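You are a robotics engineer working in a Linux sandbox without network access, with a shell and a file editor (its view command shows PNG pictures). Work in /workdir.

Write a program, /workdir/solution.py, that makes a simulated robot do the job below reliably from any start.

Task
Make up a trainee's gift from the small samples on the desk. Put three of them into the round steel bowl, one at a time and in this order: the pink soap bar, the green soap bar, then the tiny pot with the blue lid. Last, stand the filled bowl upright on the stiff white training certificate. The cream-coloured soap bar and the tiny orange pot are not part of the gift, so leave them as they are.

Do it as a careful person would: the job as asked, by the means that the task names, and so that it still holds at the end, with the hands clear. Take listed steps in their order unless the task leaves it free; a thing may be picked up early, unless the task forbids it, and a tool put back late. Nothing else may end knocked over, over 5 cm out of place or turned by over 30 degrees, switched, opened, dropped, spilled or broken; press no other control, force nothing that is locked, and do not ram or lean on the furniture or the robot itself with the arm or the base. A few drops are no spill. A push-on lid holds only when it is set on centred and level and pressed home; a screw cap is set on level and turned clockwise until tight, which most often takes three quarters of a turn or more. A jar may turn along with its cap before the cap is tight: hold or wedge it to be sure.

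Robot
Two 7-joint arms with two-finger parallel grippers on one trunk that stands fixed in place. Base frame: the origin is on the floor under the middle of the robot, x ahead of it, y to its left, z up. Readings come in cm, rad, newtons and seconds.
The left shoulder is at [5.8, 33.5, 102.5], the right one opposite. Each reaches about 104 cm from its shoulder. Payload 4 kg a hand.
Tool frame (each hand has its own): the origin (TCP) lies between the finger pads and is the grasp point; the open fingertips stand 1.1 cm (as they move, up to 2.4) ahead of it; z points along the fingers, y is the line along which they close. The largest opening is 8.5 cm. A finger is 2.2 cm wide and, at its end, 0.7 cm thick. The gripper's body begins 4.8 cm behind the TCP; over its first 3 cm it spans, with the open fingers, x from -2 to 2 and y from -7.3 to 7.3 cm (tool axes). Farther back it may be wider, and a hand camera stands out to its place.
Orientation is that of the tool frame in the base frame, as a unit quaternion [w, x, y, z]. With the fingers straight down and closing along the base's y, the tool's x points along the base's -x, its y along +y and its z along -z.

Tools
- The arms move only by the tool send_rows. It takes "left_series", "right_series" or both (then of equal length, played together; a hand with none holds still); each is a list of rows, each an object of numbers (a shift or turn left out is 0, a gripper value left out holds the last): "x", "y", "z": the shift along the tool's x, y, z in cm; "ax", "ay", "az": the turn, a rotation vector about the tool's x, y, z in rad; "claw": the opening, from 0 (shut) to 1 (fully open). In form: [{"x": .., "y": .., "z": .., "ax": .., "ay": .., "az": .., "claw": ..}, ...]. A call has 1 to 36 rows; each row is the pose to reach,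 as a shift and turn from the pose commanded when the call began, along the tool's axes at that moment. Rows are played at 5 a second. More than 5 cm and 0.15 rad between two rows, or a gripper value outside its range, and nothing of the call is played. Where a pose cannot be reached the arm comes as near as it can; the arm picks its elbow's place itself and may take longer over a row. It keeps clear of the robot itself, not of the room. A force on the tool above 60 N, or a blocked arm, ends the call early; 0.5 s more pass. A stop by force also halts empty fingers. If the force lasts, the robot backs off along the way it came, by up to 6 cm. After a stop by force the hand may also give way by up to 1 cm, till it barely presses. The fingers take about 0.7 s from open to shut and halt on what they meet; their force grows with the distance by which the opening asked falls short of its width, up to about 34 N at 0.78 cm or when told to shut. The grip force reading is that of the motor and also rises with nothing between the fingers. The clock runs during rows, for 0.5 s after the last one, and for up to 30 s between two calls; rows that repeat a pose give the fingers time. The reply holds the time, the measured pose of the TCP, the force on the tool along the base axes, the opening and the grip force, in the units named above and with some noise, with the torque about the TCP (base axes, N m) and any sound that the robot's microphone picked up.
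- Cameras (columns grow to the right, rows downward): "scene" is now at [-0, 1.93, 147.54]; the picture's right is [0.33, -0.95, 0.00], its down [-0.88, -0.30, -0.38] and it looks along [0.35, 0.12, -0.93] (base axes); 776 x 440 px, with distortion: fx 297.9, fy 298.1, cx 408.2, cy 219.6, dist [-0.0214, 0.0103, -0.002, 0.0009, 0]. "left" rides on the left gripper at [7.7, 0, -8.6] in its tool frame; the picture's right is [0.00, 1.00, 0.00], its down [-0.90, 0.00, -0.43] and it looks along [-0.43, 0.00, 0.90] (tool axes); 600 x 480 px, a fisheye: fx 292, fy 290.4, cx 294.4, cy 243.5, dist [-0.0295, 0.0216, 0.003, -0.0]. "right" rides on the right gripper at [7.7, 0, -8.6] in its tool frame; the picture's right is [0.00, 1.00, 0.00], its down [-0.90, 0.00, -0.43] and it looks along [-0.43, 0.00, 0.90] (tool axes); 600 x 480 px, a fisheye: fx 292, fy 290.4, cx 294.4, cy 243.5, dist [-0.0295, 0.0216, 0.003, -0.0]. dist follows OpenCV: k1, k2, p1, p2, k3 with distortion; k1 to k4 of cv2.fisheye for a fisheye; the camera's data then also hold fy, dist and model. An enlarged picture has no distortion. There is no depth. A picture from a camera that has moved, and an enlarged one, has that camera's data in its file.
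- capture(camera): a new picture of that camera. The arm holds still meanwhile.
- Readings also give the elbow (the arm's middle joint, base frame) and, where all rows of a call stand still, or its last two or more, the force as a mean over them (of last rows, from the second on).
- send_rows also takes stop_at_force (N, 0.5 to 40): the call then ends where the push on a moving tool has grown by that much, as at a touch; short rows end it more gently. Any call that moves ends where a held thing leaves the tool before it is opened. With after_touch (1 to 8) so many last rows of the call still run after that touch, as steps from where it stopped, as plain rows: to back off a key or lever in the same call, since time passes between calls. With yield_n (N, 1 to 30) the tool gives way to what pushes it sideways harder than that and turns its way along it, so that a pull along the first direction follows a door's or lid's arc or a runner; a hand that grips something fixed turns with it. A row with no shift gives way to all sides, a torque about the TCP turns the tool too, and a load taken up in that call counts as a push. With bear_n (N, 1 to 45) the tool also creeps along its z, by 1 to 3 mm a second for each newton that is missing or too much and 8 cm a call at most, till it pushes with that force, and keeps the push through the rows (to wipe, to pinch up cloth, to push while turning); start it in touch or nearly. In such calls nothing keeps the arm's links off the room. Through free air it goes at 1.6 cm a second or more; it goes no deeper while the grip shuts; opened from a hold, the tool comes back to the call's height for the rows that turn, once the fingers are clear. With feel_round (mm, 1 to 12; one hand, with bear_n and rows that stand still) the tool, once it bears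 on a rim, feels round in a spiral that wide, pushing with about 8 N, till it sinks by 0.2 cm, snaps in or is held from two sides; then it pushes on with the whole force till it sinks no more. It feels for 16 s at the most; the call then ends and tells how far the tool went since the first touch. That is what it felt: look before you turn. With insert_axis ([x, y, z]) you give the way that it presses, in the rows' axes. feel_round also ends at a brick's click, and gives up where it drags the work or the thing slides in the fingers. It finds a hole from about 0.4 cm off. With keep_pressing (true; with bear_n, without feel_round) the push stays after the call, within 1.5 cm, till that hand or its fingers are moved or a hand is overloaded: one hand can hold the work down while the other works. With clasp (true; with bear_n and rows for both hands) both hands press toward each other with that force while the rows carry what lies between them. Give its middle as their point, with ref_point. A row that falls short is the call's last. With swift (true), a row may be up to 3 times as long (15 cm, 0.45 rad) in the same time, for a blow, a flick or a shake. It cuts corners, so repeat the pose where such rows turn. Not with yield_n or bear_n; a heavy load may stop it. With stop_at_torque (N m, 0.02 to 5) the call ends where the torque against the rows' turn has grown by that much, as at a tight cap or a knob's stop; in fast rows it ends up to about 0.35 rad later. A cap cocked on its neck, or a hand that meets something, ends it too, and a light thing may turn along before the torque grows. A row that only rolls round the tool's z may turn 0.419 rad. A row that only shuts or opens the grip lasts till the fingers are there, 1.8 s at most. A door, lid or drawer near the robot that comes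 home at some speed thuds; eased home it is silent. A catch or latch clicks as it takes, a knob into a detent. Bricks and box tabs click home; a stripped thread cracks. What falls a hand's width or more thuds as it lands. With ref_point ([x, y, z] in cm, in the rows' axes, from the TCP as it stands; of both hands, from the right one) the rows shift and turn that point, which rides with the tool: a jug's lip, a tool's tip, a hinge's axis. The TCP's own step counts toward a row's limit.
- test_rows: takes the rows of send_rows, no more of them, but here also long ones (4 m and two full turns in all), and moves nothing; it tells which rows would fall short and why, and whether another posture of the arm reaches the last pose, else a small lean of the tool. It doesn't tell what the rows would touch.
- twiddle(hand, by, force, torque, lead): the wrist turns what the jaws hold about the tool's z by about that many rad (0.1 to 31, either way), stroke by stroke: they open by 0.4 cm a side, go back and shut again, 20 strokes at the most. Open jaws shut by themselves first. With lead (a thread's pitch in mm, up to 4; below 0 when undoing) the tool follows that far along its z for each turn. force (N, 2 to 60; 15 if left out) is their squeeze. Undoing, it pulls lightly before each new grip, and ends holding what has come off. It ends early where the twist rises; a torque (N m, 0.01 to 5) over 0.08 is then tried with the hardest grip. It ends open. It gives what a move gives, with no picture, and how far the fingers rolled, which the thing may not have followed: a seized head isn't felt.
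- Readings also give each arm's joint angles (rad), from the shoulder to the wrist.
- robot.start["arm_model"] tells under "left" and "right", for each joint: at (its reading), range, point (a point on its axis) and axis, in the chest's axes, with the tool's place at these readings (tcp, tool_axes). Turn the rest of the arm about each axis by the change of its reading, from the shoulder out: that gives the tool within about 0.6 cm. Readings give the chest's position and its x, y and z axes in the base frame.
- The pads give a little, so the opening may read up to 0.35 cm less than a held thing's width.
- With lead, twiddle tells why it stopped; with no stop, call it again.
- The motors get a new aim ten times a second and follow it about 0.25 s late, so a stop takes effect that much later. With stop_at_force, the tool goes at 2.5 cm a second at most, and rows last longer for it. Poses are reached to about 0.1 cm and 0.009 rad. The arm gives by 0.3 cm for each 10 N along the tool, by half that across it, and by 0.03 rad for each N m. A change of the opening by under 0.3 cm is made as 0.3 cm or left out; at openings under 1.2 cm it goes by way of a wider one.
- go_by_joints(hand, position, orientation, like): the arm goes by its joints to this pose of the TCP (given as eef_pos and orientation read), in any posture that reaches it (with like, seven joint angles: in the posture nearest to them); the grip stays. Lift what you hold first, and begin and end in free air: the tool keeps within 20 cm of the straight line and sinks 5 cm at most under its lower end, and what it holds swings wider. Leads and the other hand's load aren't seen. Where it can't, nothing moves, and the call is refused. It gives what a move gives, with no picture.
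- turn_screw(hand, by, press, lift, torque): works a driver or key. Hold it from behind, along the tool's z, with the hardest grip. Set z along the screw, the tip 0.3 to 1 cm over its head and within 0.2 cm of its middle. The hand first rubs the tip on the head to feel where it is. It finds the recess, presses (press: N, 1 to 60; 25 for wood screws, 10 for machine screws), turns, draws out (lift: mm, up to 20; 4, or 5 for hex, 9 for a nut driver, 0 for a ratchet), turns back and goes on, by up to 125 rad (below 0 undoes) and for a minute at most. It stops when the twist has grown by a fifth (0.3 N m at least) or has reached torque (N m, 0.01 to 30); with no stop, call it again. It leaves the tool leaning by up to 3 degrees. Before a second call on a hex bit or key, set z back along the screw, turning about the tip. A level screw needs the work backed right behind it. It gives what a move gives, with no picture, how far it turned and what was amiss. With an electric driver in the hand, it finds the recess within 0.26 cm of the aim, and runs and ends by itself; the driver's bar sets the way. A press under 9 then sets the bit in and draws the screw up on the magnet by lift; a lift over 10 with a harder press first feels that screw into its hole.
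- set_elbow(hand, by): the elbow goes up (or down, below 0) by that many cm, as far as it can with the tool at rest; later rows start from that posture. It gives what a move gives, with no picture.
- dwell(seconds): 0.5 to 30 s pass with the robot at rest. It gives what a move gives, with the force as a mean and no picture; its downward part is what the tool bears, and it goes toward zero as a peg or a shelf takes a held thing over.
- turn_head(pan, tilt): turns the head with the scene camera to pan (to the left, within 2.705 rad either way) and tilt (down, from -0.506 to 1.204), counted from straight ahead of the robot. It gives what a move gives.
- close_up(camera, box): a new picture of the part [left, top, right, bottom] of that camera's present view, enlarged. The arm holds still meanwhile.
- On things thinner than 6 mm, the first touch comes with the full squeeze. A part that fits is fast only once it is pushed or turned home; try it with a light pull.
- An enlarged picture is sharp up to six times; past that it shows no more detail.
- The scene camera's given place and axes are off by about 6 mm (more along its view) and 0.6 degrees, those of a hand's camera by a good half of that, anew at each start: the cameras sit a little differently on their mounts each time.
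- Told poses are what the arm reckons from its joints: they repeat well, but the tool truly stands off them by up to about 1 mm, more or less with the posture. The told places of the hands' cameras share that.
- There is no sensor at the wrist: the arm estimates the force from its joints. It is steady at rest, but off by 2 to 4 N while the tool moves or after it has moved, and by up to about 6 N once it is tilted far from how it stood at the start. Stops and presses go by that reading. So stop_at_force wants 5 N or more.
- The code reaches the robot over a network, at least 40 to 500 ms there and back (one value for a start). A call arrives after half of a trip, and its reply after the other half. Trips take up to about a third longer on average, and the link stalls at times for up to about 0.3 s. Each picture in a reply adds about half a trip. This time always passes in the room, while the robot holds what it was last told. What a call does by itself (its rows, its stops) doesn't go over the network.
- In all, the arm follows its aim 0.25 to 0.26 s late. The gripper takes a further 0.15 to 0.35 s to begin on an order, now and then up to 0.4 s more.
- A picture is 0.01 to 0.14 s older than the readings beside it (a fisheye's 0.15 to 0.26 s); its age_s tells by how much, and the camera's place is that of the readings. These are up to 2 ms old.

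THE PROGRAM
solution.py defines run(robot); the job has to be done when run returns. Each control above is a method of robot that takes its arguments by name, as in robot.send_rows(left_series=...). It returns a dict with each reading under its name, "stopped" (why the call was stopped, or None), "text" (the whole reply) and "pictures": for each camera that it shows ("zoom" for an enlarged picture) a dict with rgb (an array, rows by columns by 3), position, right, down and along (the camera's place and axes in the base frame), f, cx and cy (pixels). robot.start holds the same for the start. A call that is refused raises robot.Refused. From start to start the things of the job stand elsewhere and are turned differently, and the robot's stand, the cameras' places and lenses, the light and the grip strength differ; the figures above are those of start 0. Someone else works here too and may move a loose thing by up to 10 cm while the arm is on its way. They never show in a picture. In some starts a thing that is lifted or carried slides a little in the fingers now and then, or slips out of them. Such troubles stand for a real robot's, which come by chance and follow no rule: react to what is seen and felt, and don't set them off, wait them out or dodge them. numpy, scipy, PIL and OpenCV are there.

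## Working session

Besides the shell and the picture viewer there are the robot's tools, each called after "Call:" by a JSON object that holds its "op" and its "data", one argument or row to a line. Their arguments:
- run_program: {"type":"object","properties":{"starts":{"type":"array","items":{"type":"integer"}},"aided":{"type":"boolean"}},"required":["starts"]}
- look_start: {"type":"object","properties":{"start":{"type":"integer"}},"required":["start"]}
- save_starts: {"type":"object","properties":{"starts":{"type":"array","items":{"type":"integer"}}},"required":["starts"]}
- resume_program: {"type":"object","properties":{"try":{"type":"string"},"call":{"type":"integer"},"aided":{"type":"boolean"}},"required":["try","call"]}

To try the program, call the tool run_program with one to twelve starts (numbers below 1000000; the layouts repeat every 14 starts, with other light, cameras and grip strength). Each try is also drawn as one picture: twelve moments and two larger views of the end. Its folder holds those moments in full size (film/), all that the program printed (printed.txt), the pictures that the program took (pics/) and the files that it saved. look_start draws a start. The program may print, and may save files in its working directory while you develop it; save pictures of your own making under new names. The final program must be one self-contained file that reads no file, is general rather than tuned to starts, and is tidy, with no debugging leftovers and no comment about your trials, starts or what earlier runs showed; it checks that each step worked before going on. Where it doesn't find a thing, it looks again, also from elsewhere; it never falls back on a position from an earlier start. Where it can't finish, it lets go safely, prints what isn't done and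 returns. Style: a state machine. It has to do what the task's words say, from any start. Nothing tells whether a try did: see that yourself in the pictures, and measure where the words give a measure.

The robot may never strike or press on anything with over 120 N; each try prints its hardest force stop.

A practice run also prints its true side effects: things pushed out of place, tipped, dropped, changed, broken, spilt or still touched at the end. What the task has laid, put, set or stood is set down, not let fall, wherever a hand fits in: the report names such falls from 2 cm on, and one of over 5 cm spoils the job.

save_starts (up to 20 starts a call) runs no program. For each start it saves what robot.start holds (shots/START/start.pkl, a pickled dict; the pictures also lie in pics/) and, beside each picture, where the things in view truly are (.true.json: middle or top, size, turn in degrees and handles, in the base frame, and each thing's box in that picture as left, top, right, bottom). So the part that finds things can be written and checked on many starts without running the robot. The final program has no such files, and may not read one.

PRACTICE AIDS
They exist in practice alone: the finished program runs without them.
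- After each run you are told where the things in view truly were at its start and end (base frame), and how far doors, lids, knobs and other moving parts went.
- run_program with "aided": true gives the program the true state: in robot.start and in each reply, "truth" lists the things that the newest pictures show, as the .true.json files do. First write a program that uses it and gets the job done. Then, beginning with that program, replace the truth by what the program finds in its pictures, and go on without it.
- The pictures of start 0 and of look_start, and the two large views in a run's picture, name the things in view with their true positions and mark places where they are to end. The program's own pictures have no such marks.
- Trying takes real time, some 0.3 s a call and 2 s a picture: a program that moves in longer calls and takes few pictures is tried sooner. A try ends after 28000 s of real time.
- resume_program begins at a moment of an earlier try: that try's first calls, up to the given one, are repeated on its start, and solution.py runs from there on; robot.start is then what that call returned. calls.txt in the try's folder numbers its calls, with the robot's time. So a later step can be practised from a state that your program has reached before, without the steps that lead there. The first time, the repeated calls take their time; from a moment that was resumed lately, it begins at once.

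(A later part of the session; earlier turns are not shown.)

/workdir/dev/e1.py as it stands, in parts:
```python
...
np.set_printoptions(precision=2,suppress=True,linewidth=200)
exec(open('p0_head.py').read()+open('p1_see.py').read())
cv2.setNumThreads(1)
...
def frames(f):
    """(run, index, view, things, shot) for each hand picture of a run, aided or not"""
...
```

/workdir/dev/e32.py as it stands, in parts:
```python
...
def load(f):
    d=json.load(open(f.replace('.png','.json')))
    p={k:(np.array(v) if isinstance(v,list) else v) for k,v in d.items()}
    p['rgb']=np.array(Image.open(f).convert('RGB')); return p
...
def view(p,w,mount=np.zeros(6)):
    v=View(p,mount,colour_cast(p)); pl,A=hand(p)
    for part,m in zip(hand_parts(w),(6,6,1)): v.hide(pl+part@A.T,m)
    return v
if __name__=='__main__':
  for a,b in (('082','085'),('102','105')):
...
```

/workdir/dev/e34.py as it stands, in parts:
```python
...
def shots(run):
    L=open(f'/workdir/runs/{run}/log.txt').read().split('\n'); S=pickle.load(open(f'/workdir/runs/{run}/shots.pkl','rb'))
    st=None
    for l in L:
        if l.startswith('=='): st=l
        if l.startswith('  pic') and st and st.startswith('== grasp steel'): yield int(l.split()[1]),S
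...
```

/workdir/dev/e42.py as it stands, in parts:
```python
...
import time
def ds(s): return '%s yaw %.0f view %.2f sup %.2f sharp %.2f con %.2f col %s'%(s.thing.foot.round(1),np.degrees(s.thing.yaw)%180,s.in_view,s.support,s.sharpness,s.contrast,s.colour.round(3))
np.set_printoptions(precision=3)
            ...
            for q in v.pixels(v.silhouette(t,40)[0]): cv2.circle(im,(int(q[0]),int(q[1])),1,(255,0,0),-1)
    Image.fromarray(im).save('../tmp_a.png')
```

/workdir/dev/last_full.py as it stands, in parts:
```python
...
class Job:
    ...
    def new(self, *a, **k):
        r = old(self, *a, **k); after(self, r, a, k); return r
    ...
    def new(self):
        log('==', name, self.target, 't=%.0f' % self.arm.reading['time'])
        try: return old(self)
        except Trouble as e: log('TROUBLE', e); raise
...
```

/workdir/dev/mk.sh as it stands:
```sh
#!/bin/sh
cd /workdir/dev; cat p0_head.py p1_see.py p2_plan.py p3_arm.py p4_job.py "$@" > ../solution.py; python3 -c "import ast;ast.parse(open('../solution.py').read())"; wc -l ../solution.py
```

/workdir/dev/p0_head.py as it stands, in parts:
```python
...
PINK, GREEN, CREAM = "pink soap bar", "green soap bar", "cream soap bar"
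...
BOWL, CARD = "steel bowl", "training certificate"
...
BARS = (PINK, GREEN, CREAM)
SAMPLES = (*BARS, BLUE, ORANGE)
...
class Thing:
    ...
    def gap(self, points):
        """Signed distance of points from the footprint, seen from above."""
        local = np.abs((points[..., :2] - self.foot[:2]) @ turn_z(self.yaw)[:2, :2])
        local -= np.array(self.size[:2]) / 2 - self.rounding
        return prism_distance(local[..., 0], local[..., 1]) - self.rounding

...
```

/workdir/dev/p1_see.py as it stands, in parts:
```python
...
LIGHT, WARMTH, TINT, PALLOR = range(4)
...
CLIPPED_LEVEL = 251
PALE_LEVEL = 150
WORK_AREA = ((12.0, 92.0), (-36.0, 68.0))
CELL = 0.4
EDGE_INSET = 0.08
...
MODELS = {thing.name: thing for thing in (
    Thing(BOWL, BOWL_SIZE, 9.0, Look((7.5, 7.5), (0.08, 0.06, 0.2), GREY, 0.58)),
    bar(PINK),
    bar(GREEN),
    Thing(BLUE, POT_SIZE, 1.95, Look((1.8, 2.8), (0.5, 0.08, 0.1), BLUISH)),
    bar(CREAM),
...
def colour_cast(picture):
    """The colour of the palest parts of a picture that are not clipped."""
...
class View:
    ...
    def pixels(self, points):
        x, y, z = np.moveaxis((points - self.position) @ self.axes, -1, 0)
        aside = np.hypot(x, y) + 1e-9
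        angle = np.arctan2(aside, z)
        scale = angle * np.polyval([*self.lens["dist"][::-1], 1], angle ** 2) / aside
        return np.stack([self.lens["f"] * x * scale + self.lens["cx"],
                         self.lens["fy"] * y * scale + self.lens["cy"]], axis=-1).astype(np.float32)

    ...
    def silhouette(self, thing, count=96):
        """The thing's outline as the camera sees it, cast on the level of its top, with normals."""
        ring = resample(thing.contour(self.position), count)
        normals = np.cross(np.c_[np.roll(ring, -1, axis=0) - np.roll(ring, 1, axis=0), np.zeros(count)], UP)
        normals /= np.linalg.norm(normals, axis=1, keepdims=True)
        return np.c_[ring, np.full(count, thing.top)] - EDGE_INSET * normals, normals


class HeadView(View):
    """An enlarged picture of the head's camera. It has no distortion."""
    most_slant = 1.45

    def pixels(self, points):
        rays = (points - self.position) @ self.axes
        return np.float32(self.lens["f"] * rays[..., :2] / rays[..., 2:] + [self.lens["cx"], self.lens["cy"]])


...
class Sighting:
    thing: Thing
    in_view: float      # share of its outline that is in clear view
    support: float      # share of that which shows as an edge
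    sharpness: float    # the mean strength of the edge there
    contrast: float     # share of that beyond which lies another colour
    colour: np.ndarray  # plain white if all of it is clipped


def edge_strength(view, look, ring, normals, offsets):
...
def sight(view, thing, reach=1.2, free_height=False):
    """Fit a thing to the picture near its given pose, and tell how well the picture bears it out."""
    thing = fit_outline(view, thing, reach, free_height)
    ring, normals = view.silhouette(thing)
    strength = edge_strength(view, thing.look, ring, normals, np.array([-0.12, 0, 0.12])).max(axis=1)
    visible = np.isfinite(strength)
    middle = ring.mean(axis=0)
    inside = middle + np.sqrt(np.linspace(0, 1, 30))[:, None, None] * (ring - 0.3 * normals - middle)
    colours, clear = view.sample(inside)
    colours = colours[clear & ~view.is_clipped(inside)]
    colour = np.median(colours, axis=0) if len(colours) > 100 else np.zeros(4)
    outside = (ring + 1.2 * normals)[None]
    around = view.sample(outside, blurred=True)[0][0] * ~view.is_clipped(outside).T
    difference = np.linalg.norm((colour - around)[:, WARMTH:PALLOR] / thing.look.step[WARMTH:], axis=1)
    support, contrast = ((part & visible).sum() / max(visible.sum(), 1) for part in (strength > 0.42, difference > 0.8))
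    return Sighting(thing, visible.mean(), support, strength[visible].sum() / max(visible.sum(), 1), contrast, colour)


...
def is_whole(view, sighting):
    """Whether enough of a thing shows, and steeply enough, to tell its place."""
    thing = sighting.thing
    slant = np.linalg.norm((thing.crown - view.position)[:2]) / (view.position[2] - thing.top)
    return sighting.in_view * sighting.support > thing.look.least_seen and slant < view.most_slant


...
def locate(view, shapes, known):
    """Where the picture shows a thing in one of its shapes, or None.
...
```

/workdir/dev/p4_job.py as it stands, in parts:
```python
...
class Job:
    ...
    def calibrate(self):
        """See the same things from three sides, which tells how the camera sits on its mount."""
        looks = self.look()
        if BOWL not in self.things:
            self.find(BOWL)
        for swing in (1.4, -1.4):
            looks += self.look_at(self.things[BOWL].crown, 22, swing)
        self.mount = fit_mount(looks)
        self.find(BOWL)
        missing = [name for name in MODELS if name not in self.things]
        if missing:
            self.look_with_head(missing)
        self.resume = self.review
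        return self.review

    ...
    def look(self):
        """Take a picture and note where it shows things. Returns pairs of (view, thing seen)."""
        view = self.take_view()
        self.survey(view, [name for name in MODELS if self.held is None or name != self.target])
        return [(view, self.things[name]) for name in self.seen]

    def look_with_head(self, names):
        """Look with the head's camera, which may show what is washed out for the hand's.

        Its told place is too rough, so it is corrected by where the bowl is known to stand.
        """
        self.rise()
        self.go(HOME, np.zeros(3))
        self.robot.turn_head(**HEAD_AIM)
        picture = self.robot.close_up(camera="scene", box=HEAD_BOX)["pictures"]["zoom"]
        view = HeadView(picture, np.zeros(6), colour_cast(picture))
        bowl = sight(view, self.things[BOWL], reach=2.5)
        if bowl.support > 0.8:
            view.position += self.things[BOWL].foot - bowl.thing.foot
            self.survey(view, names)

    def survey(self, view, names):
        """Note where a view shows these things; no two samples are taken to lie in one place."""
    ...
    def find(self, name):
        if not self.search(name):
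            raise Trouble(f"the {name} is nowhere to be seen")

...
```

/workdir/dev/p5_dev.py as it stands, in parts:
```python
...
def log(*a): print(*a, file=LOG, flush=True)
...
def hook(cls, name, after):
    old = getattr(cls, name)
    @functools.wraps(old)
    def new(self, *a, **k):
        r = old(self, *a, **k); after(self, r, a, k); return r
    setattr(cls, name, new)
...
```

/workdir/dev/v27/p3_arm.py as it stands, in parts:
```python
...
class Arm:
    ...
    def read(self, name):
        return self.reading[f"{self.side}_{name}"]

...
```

```bash
cd /workdir/dev; cat > e43.py <<'E'
from e32 import *
from multiprocessing import Pool
cv2.setNumThreads(1)
def ds(s): return '%s yaw %.0f view %.2f sup %.2f sharp %.2f con %.2f col %s'%(s.thing.foot.round(1),np.degrees(s.thing.yaw)%180,s.in_view,s.support,s.sharpness,s.contrast,s.colour.round(3))
def one(n):
    p=load(f'../shots/{n}/pics/000_scene.png'); T=json.load(open(f'../shots/{n}/pics/000_scene.true.json'))['things']
    K=np.array([[p['f'],0,p['cx']],[0,p['fy'],p['cy']],[0,0,1]]); K2=K*[[2],[2],[1]]; K2[1,1]=K2[0,0]
    mx,my=cv2.initUndistortRectifyMap(K,p['dist'],None,K2,(1552,880),cv2.CV_32FC1)
    p.update(rgb=cv2.remap(p['rgb'],mx,my,cv2.INTER_CUBIC),f=K2[0,0],cx=K2[0,2],cy=K2[1,2])
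    v=HeadView(p,np.zeros(6),colour_cast(p))
    tb=[t for t in T if 'bowl' in t['name']]
    if not tb: return f'{n} no bowl'
    known={BOWL:replace(MODELS[BOWL],foot=np.array([*tb[0]['centre'][:2],75.]))}
    b=sight(v,known[BOWL],reach=2.5); out='%d bowl %.2f %s'%(n,b.support,(b.thing.foot-known[BOWL].foot)[:2].round(1))
    if b.support<=.8: return out
    v.position+=known[BOWL].foot-b.thing.foot; v.bowl=known[BOWL]; used=[]
    for m in list(MODELS)[1:]:
        t=locate(v,[MODELS[m]],known); key='soap' if m in BARS else 'pot' if m in SAMPLES else 'certif'
        if t is None: out+=' | %s -'%m[:4]; continue
        c=[(np.hypot(*(np.array(x['centre'][:2])-t.foot[:2])),i) for i,x in enumerate(T) if key in x['name']]; e,i=min(c)
        out+=' | %s %.1f%s'%(m[:4],e,' DOUBLE' if i in used else '')+(' '+ds(sight(v,t,.2)) if e>1 else ''); used.append(i); known[m]=t
    return out
if __name__=='__main__':
    with Pool(2) as P: print('\n'.join(P.map(one,range(40))))
E
OMP_NUM_THREADS=1 OPENBLAS_NUM_THREADS=1 python3 e43.py
```

```text
0 bowl 0.98 [1.1 0.4] | pink 0.2 | gree 0.2 | pot  0.2 | crea 0.3 | oran 0.3 | trai -
1 bowl 0.98 [-1.1  0.4] | pink 31.1 [92.5 37.7 75. ] yaw 88 view 1.00 sup 0.94 sharp 0.74 con 0.98 col [-0.54  0.08  0.06  0.08] | gree 0.6 | pot  0.4 | crea 0.2 DOUBLE | oran 44.3 DOUBLE [ 84.4 -28.9  75. ] yaw 0 view 1.00 sup 0.95 sharp 0.67 con 0.95 col [-0.77  0.22  0.13  0.17] | trai -
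2 bowl 0.98 [1.  0.6] | pink 0.3 | gree 0.1 | pot  0.3 | crea 0.2 | oran 0.3 | trai 0.1
3 bowl 0.94 [-0.7  0.3] | pink 26.9 [ 85.  -15.5  75. ] yaw 91 view 1.00 sup 0.98 sharp 0.73 con 0.83 col [-0.48  0.21  0.11  0.14] | gree 0.4 | pot  0.4 | crea - | oran 12.4 DOUBLE [76.2 31.  75. ] yaw 0 view 0.70 sup 1.00 sharp 0.65 con 1.00 col [-0.24  0.37  0.12  0.19] | trai 0.4
4 bowl 0.94 [-1.2  0.1] | pink 0.3 | gree 0.3 | pot  0.3 | crea 41.1 DOUBLE [61.7 43.6 75. ] yaw 89 view 1.00 sup 0.93 sharp 0.59 con 1.00 col [-0.    0.14 -0.03 -0.  ] | oran 12.2 DOUBLE [75.5 25.9 75. ] yaw 0 view 1.00 sup 1.00 sharp 0.73 con 1.00 col [-0.38  0.51  0.11  0.2 ] | trai -
5 bowl 0.93 [-0.6 -0.4] | pink 0.2 | gree 0.2 | pot  0.1 | crea 0.3 | oran 0.1 | trai -
6 bowl 0.98 [-0.6 -0.4] | pink 0.4 | gree 0.6 | pot  0.3 | crea 0.1 | oran 0.7 | trai 0.3
7 bowl 0.98 [-0.1 -0.3] | pink 0.6 | gree 0.3 | pot  0.1 | crea 0.5 | oran 0.4 | trai 0.4
8 bowl 0.95 [0.5 0.9] | pink 0.4 | gree 0.3 | pot  0.3 | crea 0.2 | oran 12.6 DOUBLE [76.2 31.1 75. ] yaw 0 view 0.68 sup 1.00 sharp 0.73 con 1.00 col [-0.35  0.43  0.11  0.19] | trai -
9 bowl 0.99 [1.4 0.1] | pink 24.2 [ 85.9 -16.5  75. ] yaw 175 view 1.00 sup 1.00 sharp 0.77 con 0.89 col [-0.48  0.12  0.08  0.1 ] | gree 0.2 DOUBLE | pot  0.3 | crea 0.3 | oran 12.5 DOUBLE [76.3 26.1 75. ] yaw 0 view 0.71 sup 1.00 sharp 0.65 con 1.00 col [-0.27  0.34  0.13  0.19] | trai 0.3
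10 bowl 0.96 [ 1.1 -0. ] | pink 0.7 | gree 0.4 | pot  0.4 | crea 0.2 | oran 0.8 | trai 0.5
11 bowl 0.97 [0.3 0. ] | pink 25.4 [ 85.1 -13.3  75. ] yaw 1 view 1.00 sup 0.97 sharp 0.80 con 1.00 col [-0.54  0.06  0.07  0.08] | gree 0.3 DOUBLE | pot  0.2 | crea - | oran 12.4 DOUBLE [76. 31. 75.] yaw 0 view 0.69 sup 1.00 sharp 0.73 con 1.00 col [-0.38  0.41  0.1   0.18] | trai 0.4
12 bowl 0.99 [1.5 1.3] | pink 26.2 [ 81.  -18.8  75. ] yaw 173 view 1.00 sup 0.97 sharp 0.76 con 1.00 col [-0.48  0.14  0.08  0.1 ] | gree 0.2 DOUBLE | pot  0.5 | crea 0.7 | oran 0.7 | trai 0.3
13 bowl 0.99 [0.8 0.3] | pink 0.7 | gree 0.3 | pot  0.4 | crea 0.1 | oran 0.3 | trai 0.4
14 bowl 0.98 [1.5 0. ] | pink 0.2 | gree 0.3 | pot  0.3 | crea 0.2 | oran 0.2 | trai -
15 bowl 0.99 [-0.5  0.9] | pink - | gree 0.4 | pot  0.2 | crea 41.7 DOUBLE [62.2 44.3 75. ] yaw 89 view 1.00 sup 0.94 sharp 0.58 con 1.00 col [-0.54  0.15 -0.04 -0.01] | oran 12.2 DOUBLE [76.  25.9 75. ] yaw 0 view 0.68 sup 1.00 sharp 0.72 con 1.00 col [-0.34  0.35  0.11  0.18] | trai -
16 bowl 0.98 [0.4 0.4] | pink 0.2 | gree 0.2 | pot  0.2 | crea 0.2 | oran 0.3 | trai 0.1
17 bowl 0.94 [0.6 0.8] | pink 0.5 | gree 0.4 | pot  0.4 | crea 0.1 | oran 0.2 | trai 0.3
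18 bowl 1.00 [-0.3  0.1] | pink 24.9 [ 83.  -18.7  75. ] yaw 85 view 1.00 sup 0.91 sharp 0.70 con 0.98 col [-0.56  0.14  0.08  0.1 ] | gree 0.2 DOUBLE | pot  0.1 | crea 41.5 DOUBLE [61.9 44.  75. ] yaw 89 view 1.00 sup 0.99 sharp 0.60 con 1.00 col [-0.02  0.16 -0.03 -0.  ] | oran 12.4 DOUBLE [76.  26.1 75. ] yaw 0 view 1.00 sup 1.00 sharp 0.72 con 1.00 col [-0.39  0.5   0.11  0.2 ] | trai -
19 bowl 0.92 [-0.8 -1.1] | pink 0.5 | gree 0.4 | pot  0.2 | crea 41.2 DOUBLE [61.9 48.7 75. ] yaw 91 view 1.00 sup 0.97 sharp 0.59 con 1.00 col [-0.04  0.14 -0.02  0.  ] | oran - | trai 0.6
20 bowl 0.99 [1.1 0.7] | pink 0.1 | gree 0.2 | pot  0.3 | crea 0.3 | oran 0.3 | trai 0.3
21 bowl 0.96 [1.2 1.3] | pink 0.5 | gree 0.3 | pot  0.4 | crea 0.7 | oran 1.1 [72.1 26.2 75. ] yaw 0 view 0.88 sup 1.00 sharp 0.65 con 1.00 col [-0.29  0.37  0.12  0.19] | trai -
22 bowl 0.95 [0.1 0.9] | pink - | gree 0.4 | pot  0.4 | crea 0.3 | oran 12.5 DOUBLE [76.1 31.1 75. ] yaw 0 view 0.68 sup 1.00 sharp 0.68 con 1.00 col [-0.36  0.45  0.12  0.2 ] | trai -
23 bowl 1.00 [1.7 0.9] | pink - | gree - | pot  0.5 | crea 0.3 | oran 0.5 | trai 0.5
24 bowl 0.98 [1.1 0.5] | pink 0.1 | gree 0.1 | pot  0.1 | crea 0.2 | oran 0.2 | trai 0.2
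25 bowl 0.98 [ 0. -1.] | pink 0.2 | gree 0.3 | pot  0.3 | crea 0.2 | oran 12.4 DOUBLE [76.  31.1 75. ] yaw 0 view 0.68 sup 1.00 sharp 0.69 con 1.00 col [-0.26  0.38  0.12  0.19] | trai 0.3
26 bowl 1.00 [0.6 1.4] | pink 24.1 [ 85.6 -12.5  75. ] yaw 85 view 1.00 sup 1.00 sharp 0.80 con 1.00 col [-0.43  0.18  0.07  0.1 ] | gree - | pot  0.2 | crea 0.1 DOUBLE | oran 0.3 | trai 0.1
27 bowl 0.98 [ 1.3 -0.9] | pink 0.3 | gree 0.2 | pot  0.3 | crea 0.3 | oran 12.4 DOUBLE [76.3 26.  75. ] yaw 0 view 1.00 sup 1.00 sharp 0.66 con 1.00 col [-0.25  0.43  0.11  0.19] | trai 0.3
28 bowl 0.94 [ 1.2 -0. ] | pink 24.6 [ 79.9 -20.3  75. ] yaw 92 view 1.00 sup 0.93 sharp 0.69 con 0.86 col [-0.59  0.2   0.1   0.13] | gree 0.4 | pot  0.3 | crea 0.3 | oran 0.4 | trai 0.4
29 bowl 0.97 [1.2 1.6] | pink 27.0 [ 87. -19.  75.] yaw 175 view 1.00 sup 0.92 sharp 0.78 con 0.96 col [-0.53  0.18  0.09  0.12] | gree - | pot  0.6 | crea 0.8 DOUBLE | oran 12.7 DOUBLE [76.5 26.2 75. ] yaw 0 view 0.72 sup 1.00 sharp 0.73 con 1.00 col [-0.3   0.4   0.12  0.19] | trai -
30 bowl 1.00 [-0.3 -0.5] | pink 0.2 | gree 0.1 | pot  0.0 | crea 0.2 | oran 12.4 DOUBLE [70.9 31.1 75. ] yaw 0 view 1.00 sup 1.00 sharp 0.71 con 1.00 col [-0.25  0.41  0.12  0.2 ] | trai 0.1
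31 bowl 0.96 [0.  1.3] | pink 0.0 | gree 0.2 | pot  0.2 | crea 41.8 DOUBLE [61.9 49.3 75. ] yaw 90 view 1.00 sup 0.94 sharp 0.57 con 1.00 col [ 0.02  0.12 -0.02  0.  ] | oran 12.6 DOUBLE [76.  31.3 75. ] yaw 0 view 0.69 sup 1.00 sharp 0.68 con 1.00 col [-0.27  0.37  0.12  0.19] | trai 0.2
32 bowl 1.00 [0.9 1.3] | pink 0.3 | gree - | pot  0.2 | crea 0.2 | oran 12.5 DOUBLE [76.3 26.1 75. ] yaw 0 view 1.00 sup 1.00 sharp 0.72 con 1.00 col [-0.31  0.41  0.13  0.21] | trai -
33 bowl 0.93 [-0.8  0.2] | pink 20.0 [ 86.1 -12.5  75. ] yaw 178 view 1.00 sup 1.00 sharp 0.78 con 0.99 col [-0.42  0.14  0.08  0.11] | gree 0.6 | pot  0.4 | crea 0.3 | oran - | trai 0.8
34 bowl 0.96 [0.7 0.5] | pink 0.5 | gree - | pot  0.4 | crea 0.2 | oran 12.7 DOUBLE [71.7 26.1 75. ] yaw 0 view 0.86 sup 1.00 sharp 0.69 con 1.00 col [-0.32  0.42  0.12  0.2 ] | trai 0.3
35 bowl 0.98 [-0.1  0.4] | pink 18.5 [ 77.5 -20.1  75. ] yaw 77 view 1.00 sup 0.95 sharp 0.68 con 1.00 col [-0.59  0.18  0.07  0.1 ] | gree 0.1 | pot  0.1 | crea 0.2 | oran 12.4 DOUBLE [71. 26. 75.] yaw 0 view 0.74 sup 1.00 sharp 0.74 con 1.00 col [-0.33  0.4   0.1   0.18] | trai -
36 bowl 0.84 [-1.2 -0.9] | pink - | gree 0.5 | pot  0.3 | crea 0.2 | oran 0.2 | trai -
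37 bowl 0.96 [0.9 1.2] | pink 26.6 [ 84.5 -19.9  75. ] yaw 88 view 1.00 sup 1.00 sharp 0.84 con 1.00 col [-0.6   0.16  0.1   0.13] | gree - | pot  0.2 | crea 0.3 DOUBLE | oran 0.3 | trai 0.5
38 bowl 0.98 [0.9 0.4] | pink 0.6 | gree 0.5 | pot  0.3 | crea 0.7 | oran 0.7 | trai 0.6
39 bowl 0.98 [-0.   1.3] | pink 0.2 | gree 0.3 | pot  0.3 | crea 41.7 DOUBLE [62.1 49.2 75. ] yaw 90 view 1.00 sup 0.94 sharp 0.58 con 1.00 col [-0.    0.17 -0.03 -0.  ] | oran 12.6 DOUBLE [76.2 31.3 75. ] yaw 0 view 0.70 sup 1.00 sharp 0.70 con 1.00 col [-0.32  0.46  0.12  0.2 ] | trai 0.1
```

```bash
cd /workdir/dev; cat > e44.py <<'E'
from e32 import *
C=[(1,92.5,37.7,88),(3,85,-15.5,91),(9,85.9,-16.5,175),(12,81,-18.8,173),(26,85.6,-12.5,85),(35,77.5,-20.1,77),(28,79.9,-20.3,92),(33,86.1,-12.5,178)]
W=Image.new('RGB',(1600,600))
for i,(n,x,y,a) in enumerate(C):
    p=load(f'../shots/{n}/pics/000_scene.png')
    K=np.array([[p['f'],0,p['cx']],[0,p['fy'],p['cy']],[0,0,1]]); K2=K*[[2],[2],[1]]; K2[1,1]=K2[0,0]
    mx,my=cv2.initUndistortRectifyMap(K,p['dist'],None,K2,(1552,880),cv2.CV_32FC1)
    p.update(rgb=cv2.remap(p['rgb'],mx,my,cv2.INTER_CUBIC),f=K2[0,0],cx=K2[0,2],cy=K2[1,2])
    v=HeadView(p,np.zeros(6),colour_cast(p)); t=sight(v,replace(MODELS[PINK],foot=np.array([x,y,75.]),yaw=np.radians(a)),2).thing
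    im=p['rgb'].copy()
    for q in v.pixels(v.silhouette(t,20)[0]): cv2.circle(im,(int(q[0]),int(q[1])),1,(0,255,0),-1)
    q=q.astype(int); W.paste(Image.fromarray(im).crop((q[0]-250,q[1]-100,q[0]+150,q[1]+200)),(i%4*400,i//4*300))
W.save('../tmp_a.png')
E
python3 e44.py
```

```text
(no output)
```

View /workdir/tmp_a.png

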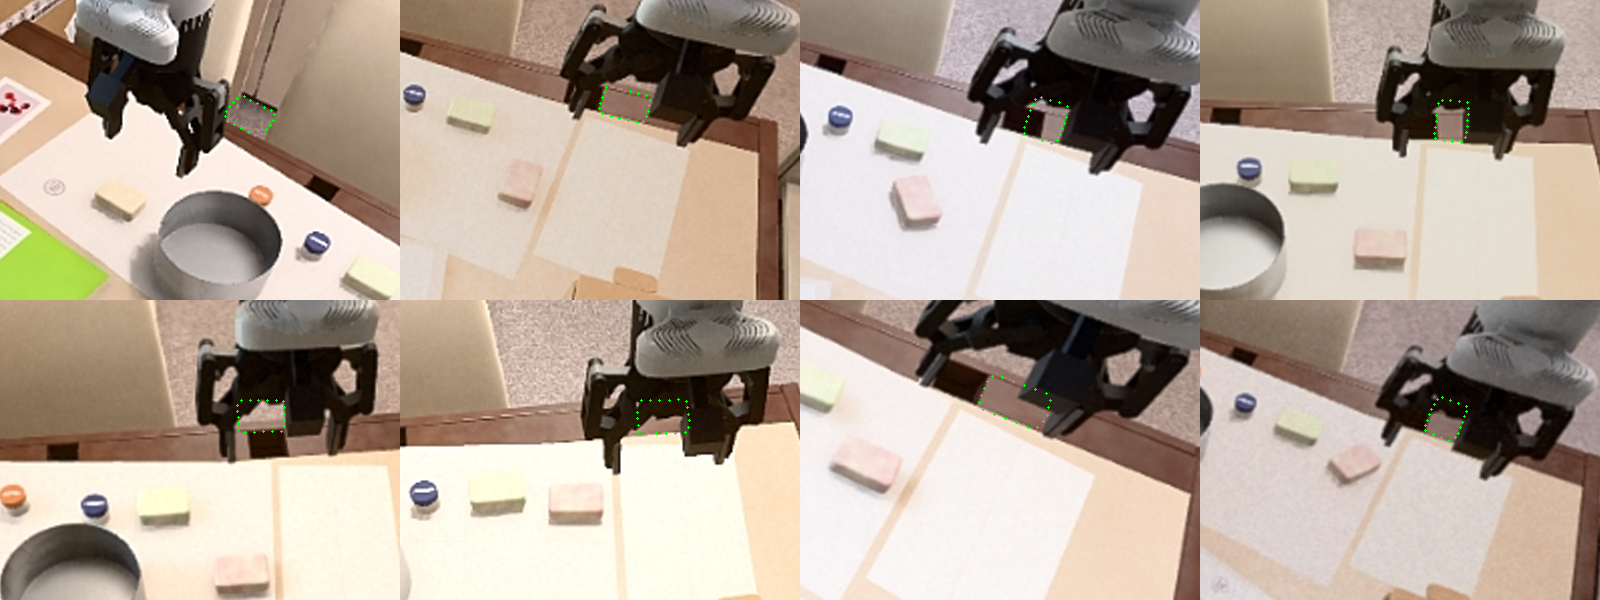

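```bash
cd /workdir/dev; python3 - <<'E'
def sub(f, *pairs):
    s=open(f).read()
    for a,b in pairs:
        assert s.count(a)==1,(f,a,s.count(a)); s=s.replace(a,b)
    open(f,'w').write(s)
sub('p1_see.py',
('''    colour: np.ndarray  # plain white if all of it is clipped
''','''    colour: np.ndarray  # plain white if all of it is clipped
    darkness: float     # share of its surroundings that is far darker than desk or bowl
'''),
('''    support, contrast = ((part & visible).sum() / max(visible.sum(), 1) for part in (strength > 0.42, difference > 0.8))
    return Sighting(thing, visible.mean(), support, strength[visible].sum() / max(visible.sum(), 1), contrast, colour)
''','''    marks = np.array([strength > 0.42, strength, difference > 0.8, around[:, LIGHT] < DARK_LIGHT])
    support, sharpness, contrast, darkness = marks[:, visible].sum(axis=1) / max(visible.sum(), 1)
    return Sighting(thing, visible.mean(), support, sharpness, contrast, colour, darkness)
'''),
('PALE_LEVEL = 150\n','PALE_LEVEL = 150\nDARK_LIGHT = -1.5\n'))
sub('p4_job.py',
('''        self.find(BOWL)
        missing''','''        self.look()
        missing'''),
('''        if bowl.support > 0.8:
            view.position += self.things[BOWL].foot - bowl.thing.foot
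            self.survey(view, names)
''','''        view.position += self.things[BOWL].foot - bowl.thing.foot
        self.survey(view, names if bowl.support > 0.8 else [])
'''))
E
./mk.sh; cat > e45.py <<'E'
from e1 import *
from multiprocessing import Pool
def one(f):
    rows=[]
    for name,i,v,K,s in frames(f):
        if s['heldname'] or s['place'][2]<85: continue
        for n in SAMPLES:
            if n not in K: continue
            r=sight(v,K[n])
            if is_whole(v,r): rows.append((n,BOWL in K and K[BOWL].gap(K[n].foot)<0,r.darkness,name,i))
    return rows
if __name__=='__main__':
    fs=sorted(glob.glob('../runs/00[89]*/shots.pkl')+glob.glob('../runs/01[0356]*/shots.pkl'))
    with Pool(2) as p: R=sum(p.map(one,fs,1),[])
    for n in SAMPLES:
        for b in (False,True):
            d=[r[2] for r in R if r[0]==n and r[1]==b]
            if d: print(n,b,len(d),np.percentile(d,[50,90,99,100]))
    print(sorted(R,key=lambda r:-r[2])[:6])
E
export OMP_NUM_THREADS=1 OPENBLAS_NUM_THREADS=1; python3 e45.py; sed -i "s/ds(sight(v,t,.2)) if e>1/ds(sight(v,t,.2))[:20]+' dark %.2f'%sight(v,t,.2).darkness if e>1.5/" e43.py; python3 e43.py | grep -o '\(pink\|oran\) [0-9.]* \(DOUBLE \)\?\[[^|]*' | awk '{print $1,$2,$NF}' | tr '\n' ';'
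```

```text
1163 ../solution.py
pink soap bar False 84 [0. 0. 0. 0.]
pink soap bar True 205 [0.   0.03 0.15 0.22]
green soap bar False 138 [0. 0. 0. 0.]
green soap bar True 155 [0.   0.01 0.2  0.22]
cream soap bar False 213 [0. 0. 0. 0.]
pot with the blue lid False 175 [0. 0. 0. 0.]
pot with the blue lid True 123 [0.   0.06 0.23 0.38]
orange pot False 135 [0. 0. 0. 0.]
[('pot with the blue lid', np.True_, np.float64(0.375), '015_start22', 19), ('pot with the blue lid', np.True_, np.float64(0.22988505747126436), '009_start4', 13), ('green soap bar', np.True_, np.float64(0.21875), '009_start6', 14), ('green soap bar', np.True_, np.float64(0.21875), '010_start9', 25), ('pink soap bar', np.True_, np.float64(0.21875), '016_start28', 37), ('pot with the blue lid', np.True_, np.float64(0.20833333333333334), '009_start2', 14)]
pink 31.1 0.08;oran 44.3 0.84;pink 26.9 0.26;oran 12.4 0.00;oran 12.2 0.00;oran 12.6 0.00;pink 24.2 0.76;oran 12.5 0.00;pink 25.4 0.82;oran 12.4 0.00;pink 26.2 0.74;oran 12.2 0.00;pink 24.9 0.52;oran 12.4 0.00;oran 12.5 0.00;oran 12.4 0.00;pink 24.1 0.93;oran 12.4 0.00;pink 24.6 0.33;pink 27.0 0.61;oran 12.7 0.00;oran 12.4 0.00;oran 12.6 0.00;oran 12.5 0.00;pink 20.0 0.75;oran 12.7 0.00;pink 18.5 0.58;oran 12.4 0.00;pink 26.6 0.49;oran 12.6 0.00;
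```

```bash
cd /workdir/dev; python3 - <<'E'
def sub(f, *pairs):
    s=open(f).read()
    for a,b in pairs:
        assert s.count(a)==1,(f,a,s.count(a)); s=s.replace(a,b)
    open(f,'w').write(s)
sub('p1_see.py',
('''    darkness: float     # share of its surroundings that is far darker than desk or bowl
''',''),
('''    marks = np.array([strength > 0.42, strength, difference > 0.8, around[:, LIGHT] < DARK_LIGHT])
    support, sharpness, contrast, darkness = marks[:, visible].sum(axis=1) / max(visible.sum(), 1)
    return Sighting(thing, visible.mean(), support, sharpness, contrast, colour, darkness)
''','''    marks = np.array([strength > 0.42, strength, difference > 0.8])
    support, sharpness, contrast = marks[:, visible].sum(axis=1) / max(visible.sum(), 1)
    return Sighting(thing, visible.mean(), support, sharpness, contrast, colour)
'''),
('DARK_LIGHT = -1.5\n',''),('most_slant = 1.45','most_slant = 1.25'))
E
cat > p6_glare.py <<'E'


# ---- development: wash out the hand's pictures, log the head's looks
GLARE = 335
hook(Job, 'look_with_head', lambda s, r, a, k: log('  HEAD', a[0], '->', *[d(s.things[n]) for n in s.seen]))
_run = run
def run(robot):
    capture, gain = robot.capture, []
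    class Wrapped:
        def __getattr__(self, n): return getattr(robot, n)
        def capture(self, **k):
            r = capture(**k); p = r['pictures']['left']
            if not gain:
                level = np.percentile(p['rgb'][20:260, 100:500].min(2), 75)
                gain.append(1.0 if level > 252 else GLARE / level * 0.88); log('gain', gain)
            p['rgb'] = np.clip(p['rgb'] * gain[0], 0, 255).astype(np.uint8)
            return r
    _run(Wrapped())
E
./mk.sh p5_dev.py p6_glare.py; cat rep.py; cat ends.py; export OMP_NUM_THREADS=1 OPENBLAS_NUM_THREADS=1; python3 e7.py > e7_before.txt; time python3 e6.py; python3 e7.py > e7_after.txt; grep '==\|WRONG' e7_before.txt | cut -c1-110; echo; grep '==\|WRONG' e7_after.txt | cut -c1-110
```

```text
1223 ../solution.py
import sys,glob,re
for f in sorted(sum([glob.glob('/workdir/runs/%s*/log.txt'%p) for p in sys.argv[1:]],[])):
    L=open(f).read().split('\n'); name=f.split('/')[-2]
    pics=sum(l.startswith('  pic') for l in L)
    print(name,'pics',pics,[l.strip() for l in L if l.startswith('  mount')],'sag',*[l.split()[1] for l in L if l.startswith('  sag')])
    st=[re.search(r'(True|False) (\w\w).*view (\S+) sup (\S+)',l).groups() for l in L if l.startswith('  stayed')]
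    print('    stayed',' '.join('%s%s %s/%s'%('' if a=='True' else 'NO-',b,c[1:] if c<'1' else 1,d[1:] if d<'1' else 1) for a,b,c,d in st))
    cur=None; hs=[]
    for l in L:
        if l.startswith('=='): cur=l.split()[1]
        elif cur=='set_down' and l.startswith('  move') and re.search(r'w (\S+) stopped',l): hs.append('%.1f'%(float(re.search(r'off \[(.*?)\]',l).group(1).split()[2])-1))
        if l.startswith(('TROUBLE','INJECT')): print("    ",cur,l[:150].replace("TROUBLE ",""))
    print('    touch',*hs)
import sys,glob
from PIL import Image, ImageDraw
D=sorted(glob.glob(f'/workdir/runs/{sys.argv[1]}_*'),key=lambda d:int(d.split('start')[-1]))
W=Image.new('RGB',(4*400,3*290))
for i,d in enumerate(D):
    im=Image.open(sorted(glob.glob(d+'/film/*.png'))[-1]).convert('RGB').crop((110,20,540,332)).resize((400,290),Image.LANCZOS)
    ImageDraw.Draw(im).text((4,4),d.split('start')[-1],fill=(255,0,0)); W.paste(im,(i%4*400,i//4*290))
W.save('/workdir/tmp_end_film.png')
== green soap bar ok 269 miss 16 err [0.044 0.195] dt 0.35 L[-0.512  0.027] W[-0.01   0.178] T[-0.114 -0.021] 
  WRONG 6_start30 12 err 8.3 view1.00 sup1.00 sh0.71 con1.00 [-0.191  0.115 -0.088 -0.068] at [68.2  8.9 75. ]
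  WRONG 6_start30 22 err 51.3 view1.00 sup0.95 sh0.60 con1.00 [-0.489  0.11  -0.088 -0.069] at [63.9 14.2 75. 
== orange pot ok 113 miss 16 err [0.04 0.5 ] dt 0.16 L[-0.727 -0.097] W[0.116 0.644] T[0.011 0.149] P[0.061 0.
== pink soap bar ok 263 miss 25 err [0.051 0.19 ] dt 0.37 L[-1.155 -0.018] W[0.013 0.322] T[-0.082  0.093] P[-
  WRONG 3_start17 6 err 4.0 view0.80 sup0.91 sh0.63 con1.00 [-0.559  0.137  0.054  0.079] at [61.7 16.1 75. ] 
  WRONG 6_start28 3 err 99.0 view1.00 sup0.81 sh0.55 con1.00 [-0.154  0.154  0.039  0.066] at [60.  -6.8 75. ]
  WRONG 6_start28 4 err 99.0 view1.00 sup0.82 sh0.55 con1.00 [-0.045  0.073  0.049  0.062] at [60.  -6.4 75. ]
  WRONG 6_start28 6 err 99.0 view1.00 sup0.84 sh0.57 con1.00 [-0.077  0.071  0.067  0.08 ] at [60.  -6.1 75. ]
  WRONG 6_start28 9 err 99.0 view1.00 sup0.89 sh0.56 con1.00 [-0.068  0.07   0.064  0.078] at [60.  -6.2 75. ]
  WRONG 6_start28 10 err 99.0 view1.00 sup0.83 sh0.53 con1.00 [-0.04   0.074  0.044  0.057] at [60.1 -5.9 75. 
  WRONG 6_start28 11 err 99.0 view1.00 sup0.81 sh0.56 con1.00 [-0.022  0.07   0.049  0.062] at [60.  -6.9 75. 
  WRONG 6_start31 3 err 4.0 view1.00 sup1.00 sh0.63 con1.00 [-0.081  0.068  0.049  0.065] at [61.9 -1.5 75. ] 
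  WRONG 6_start31 4 err 3.9 view1.00 sup0.96 sh0.59 con1.00 [-0.118  0.108  0.067  0.086] at [61.9 -1.8 75. ] 
  WRONG 6_start31 25 err 6.8 view0.72 sup1.00 sh0.84 con1.00 [-0.349  0.138  0.05   0.074] at [61.6 33.3 75.8]
== pot with the blue lid ok 297 miss 0 err [0.024 0.179] dt 0.14 L[-1.351 -0.024] W[-0.871 -0.075] T[-0.015  0
  WRONG 6_start28 30 err 9.5 view1.00 sup1.00 sh0.83 con1.00 [-0.792 -0.488  0.125  0.032] at [67.9 14.  75. ]
  WRONG 6_start31 17 err 6.2 view1.00 sup1.00 sh0.52 con1.00 [-0.04  -0.088  0.04   0.024] at [73.1 18.9 75. ]
  WRONG 6_start31 25 err 6.8 view1.00 sup1.00 sh0.76 con1.00 [-0.495 -0.144  0.067  0.038] at [65.8 27.3 75.8]
== steel bowl ok 277 miss 2 err [0.031 0.134] dt 0.17 L[-0.933 -0.059] W[-0.073  0.105] T[-0.025  0.048] P[-0.
  WRONG 6_start29 24 err 2.7 view0.78 sup1.00 sh0.83 con0.01 [-0.626  0.011 -0.006 -0.006] at [59.4 25.1 75. ]
  WRONG 6_start31 25 err 6.8 view0.79 sup1.00 sh0.82 con0.88 [-0.537  0.088 -0.007 -0.005] at [60. 30. 75.] h7

== cream soap bar ok 193 miss 19 err [0.027 0.109] dt 0.36 L[-0.469  0.019] W[0.076 0.204] T[-0.042 -0.012] P[
  WRONG 3_start17 8 err 41.4 view1.00 sup1.00 sh0.70 con1.00 [-0.419  0.169 -0.058 -0.028] at [72.9  9.1 75. ]
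  WRONG 5_start24 3 err 41.4 view0.71 sup0.96 sh0.68 con1.00 [-0.355  0.15  -0.056 -0.028] at [67.9  3.9 75. ]
  WRONG 5_start24 7 err 41.3 view0.72 sup0.93 sh0.67 con1.00 [-0.392  0.144 -0.052 -0.026] at [67.6  4.  75. ]
== green soap bar ok 269 miss 16 err [0.044 0.195] dt 0.34 L[-0.512  0.027] W[-0.01   0.177] T[-0.114 -0.021] 
  WRONG 6_start30 12 err 8.3 view1.00 sup1.00 sh0.71 con1.00 [-0.191  0.115 -0.088 -0.067] at [68.2  8.9 75. ]
  WRONG 6_start30 22 err 51.3 view1.00 sup0.95 sh0.60 con1.00 [-0.489  0.109 -0.088 -0.069] at [63.9 14.2 75. 
== orange pot ok 120 miss 9 err [0.037 0.488] dt 0.16 L[-0.604 -0.097] W[0.116 0.644] T[0.044 0.147] P[0.099 0
== pink soap bar ok 263 miss 25 err [0.051 0.19 ] dt 0.36 L[-1.155 -0.018] W[0.013 0.322] T[-0.082  0.093] P[-
  WRONG 3_start17 6 err 4.0 view0.80 sup0.91 sh0.63 con1.00 [-0.559  0.137  0.054  0.079] at [61.7 16.1 75. ] 
  WRONG 6_start28 3 err 99.0 view1.00 sup0.81 sh0.55 con1.00 [-0.154  0.154  0.039  0.066] at [60.  -6.8 75. ]
  WRONG 6_start28 4 err 99.0 view1.00 sup0.82 sh0.55 con1.00 [-0.045  0.073  0.049  0.062] at [60.  -6.4 75. ]
  WRONG 6_start28 6 err 99.0 view1.00 sup0.84 sh0.57 con1.00 [-0.077  0.071  0.067  0.08 ] at [60.  -6.1 75. ]
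  WRONG 6_start28 9 err 99.0 view1.00 sup0.89 sh0.56 con1.00 [-0.068  0.07   0.064  0.078] at [60.  -6.2 75. ]
  WRONG 6_start28 10 err 99.0 view1.00 sup0.83 sh0.53 con1.00 [-0.04   0.074  0.044  0.057] at [60.1 -5.9 75. 
  WRONG 6_start28 11 err 99.0 view1.00 sup0.81 sh0.56 con1.00 [-0.022  0.07   0.049  0.062] at [60.  -6.9 75. 
  WRONG 6_start31 3 err 4.0 view1.00 sup1.00 sh0.63 con1.00 [-0.081  0.068  0.049  0.065] at [61.9 -1.5 75. ] 
  WRONG 6_start31 4 err 3.9 view1.00 sup0.96 sh0.59 con1.00 [-0.118  0.108  0.067  0.086] at [61.9 -1.8 75. ] 
  WRONG 6_start31 25 err 6.8 view0.72 sup1.00 sh0.84 con1.00 [-0.349  0.138  0.05   0.074] at [61.6 33.3 75.8]
== pot with the blue lid ok 297 miss 0 err [0.024 0.179] dt 0.14 L[-1.351 -0.024] W[-0.871 -0.075] T[-0.015  0
  WRONG 6_start28 30 err 9.5 view1.00 sup1.00 sh0.83 con1.00 [-0.792 -0.488  0.125  0.032] at [67.9 14.  75. ]
  WRONG 6_start31 17 err 6.2 view1.00 sup1.00 sh0.52 con1.00 [-0.04  -0.088  0.04   0.024] at [73.1 18.9 75. ]
  WRONG 6_start31 25 err 6.8 view1.00 sup1.00 sh0.76 con1.00 [-0.495 -0.143  0.067  0.038] at [65.8 27.3 75.8]
== steel bowl ok 277 miss 2 err [0.031 0.134] dt 0.17 L[-0.933 -0.059] W[-0.073  0.105] T[-0.025  0.048] P[-0.
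  WRONG 6_start29 24 err 2.7 view0.78 sup1.00 sh0.83 con0.01 [-0.626  0.011 -0.006 -0.006] at [59.4 25.1 75. ]
  WRONG 6_start31 25 err 6.8 view0.79 sup1.00 sh0.82 con0.88 [-0.537  0.088 -0.007 -0.005] at [60. 30. 75.] h7
== training certificate ok 188 miss 57 err [0.029 0.14 ] dt 0.59 L[-1.23   0.101] W[-0.063  0.102] T[-0.005  0
real	9m6.913s
user	17m47.310s
sys	0m1.713s
```

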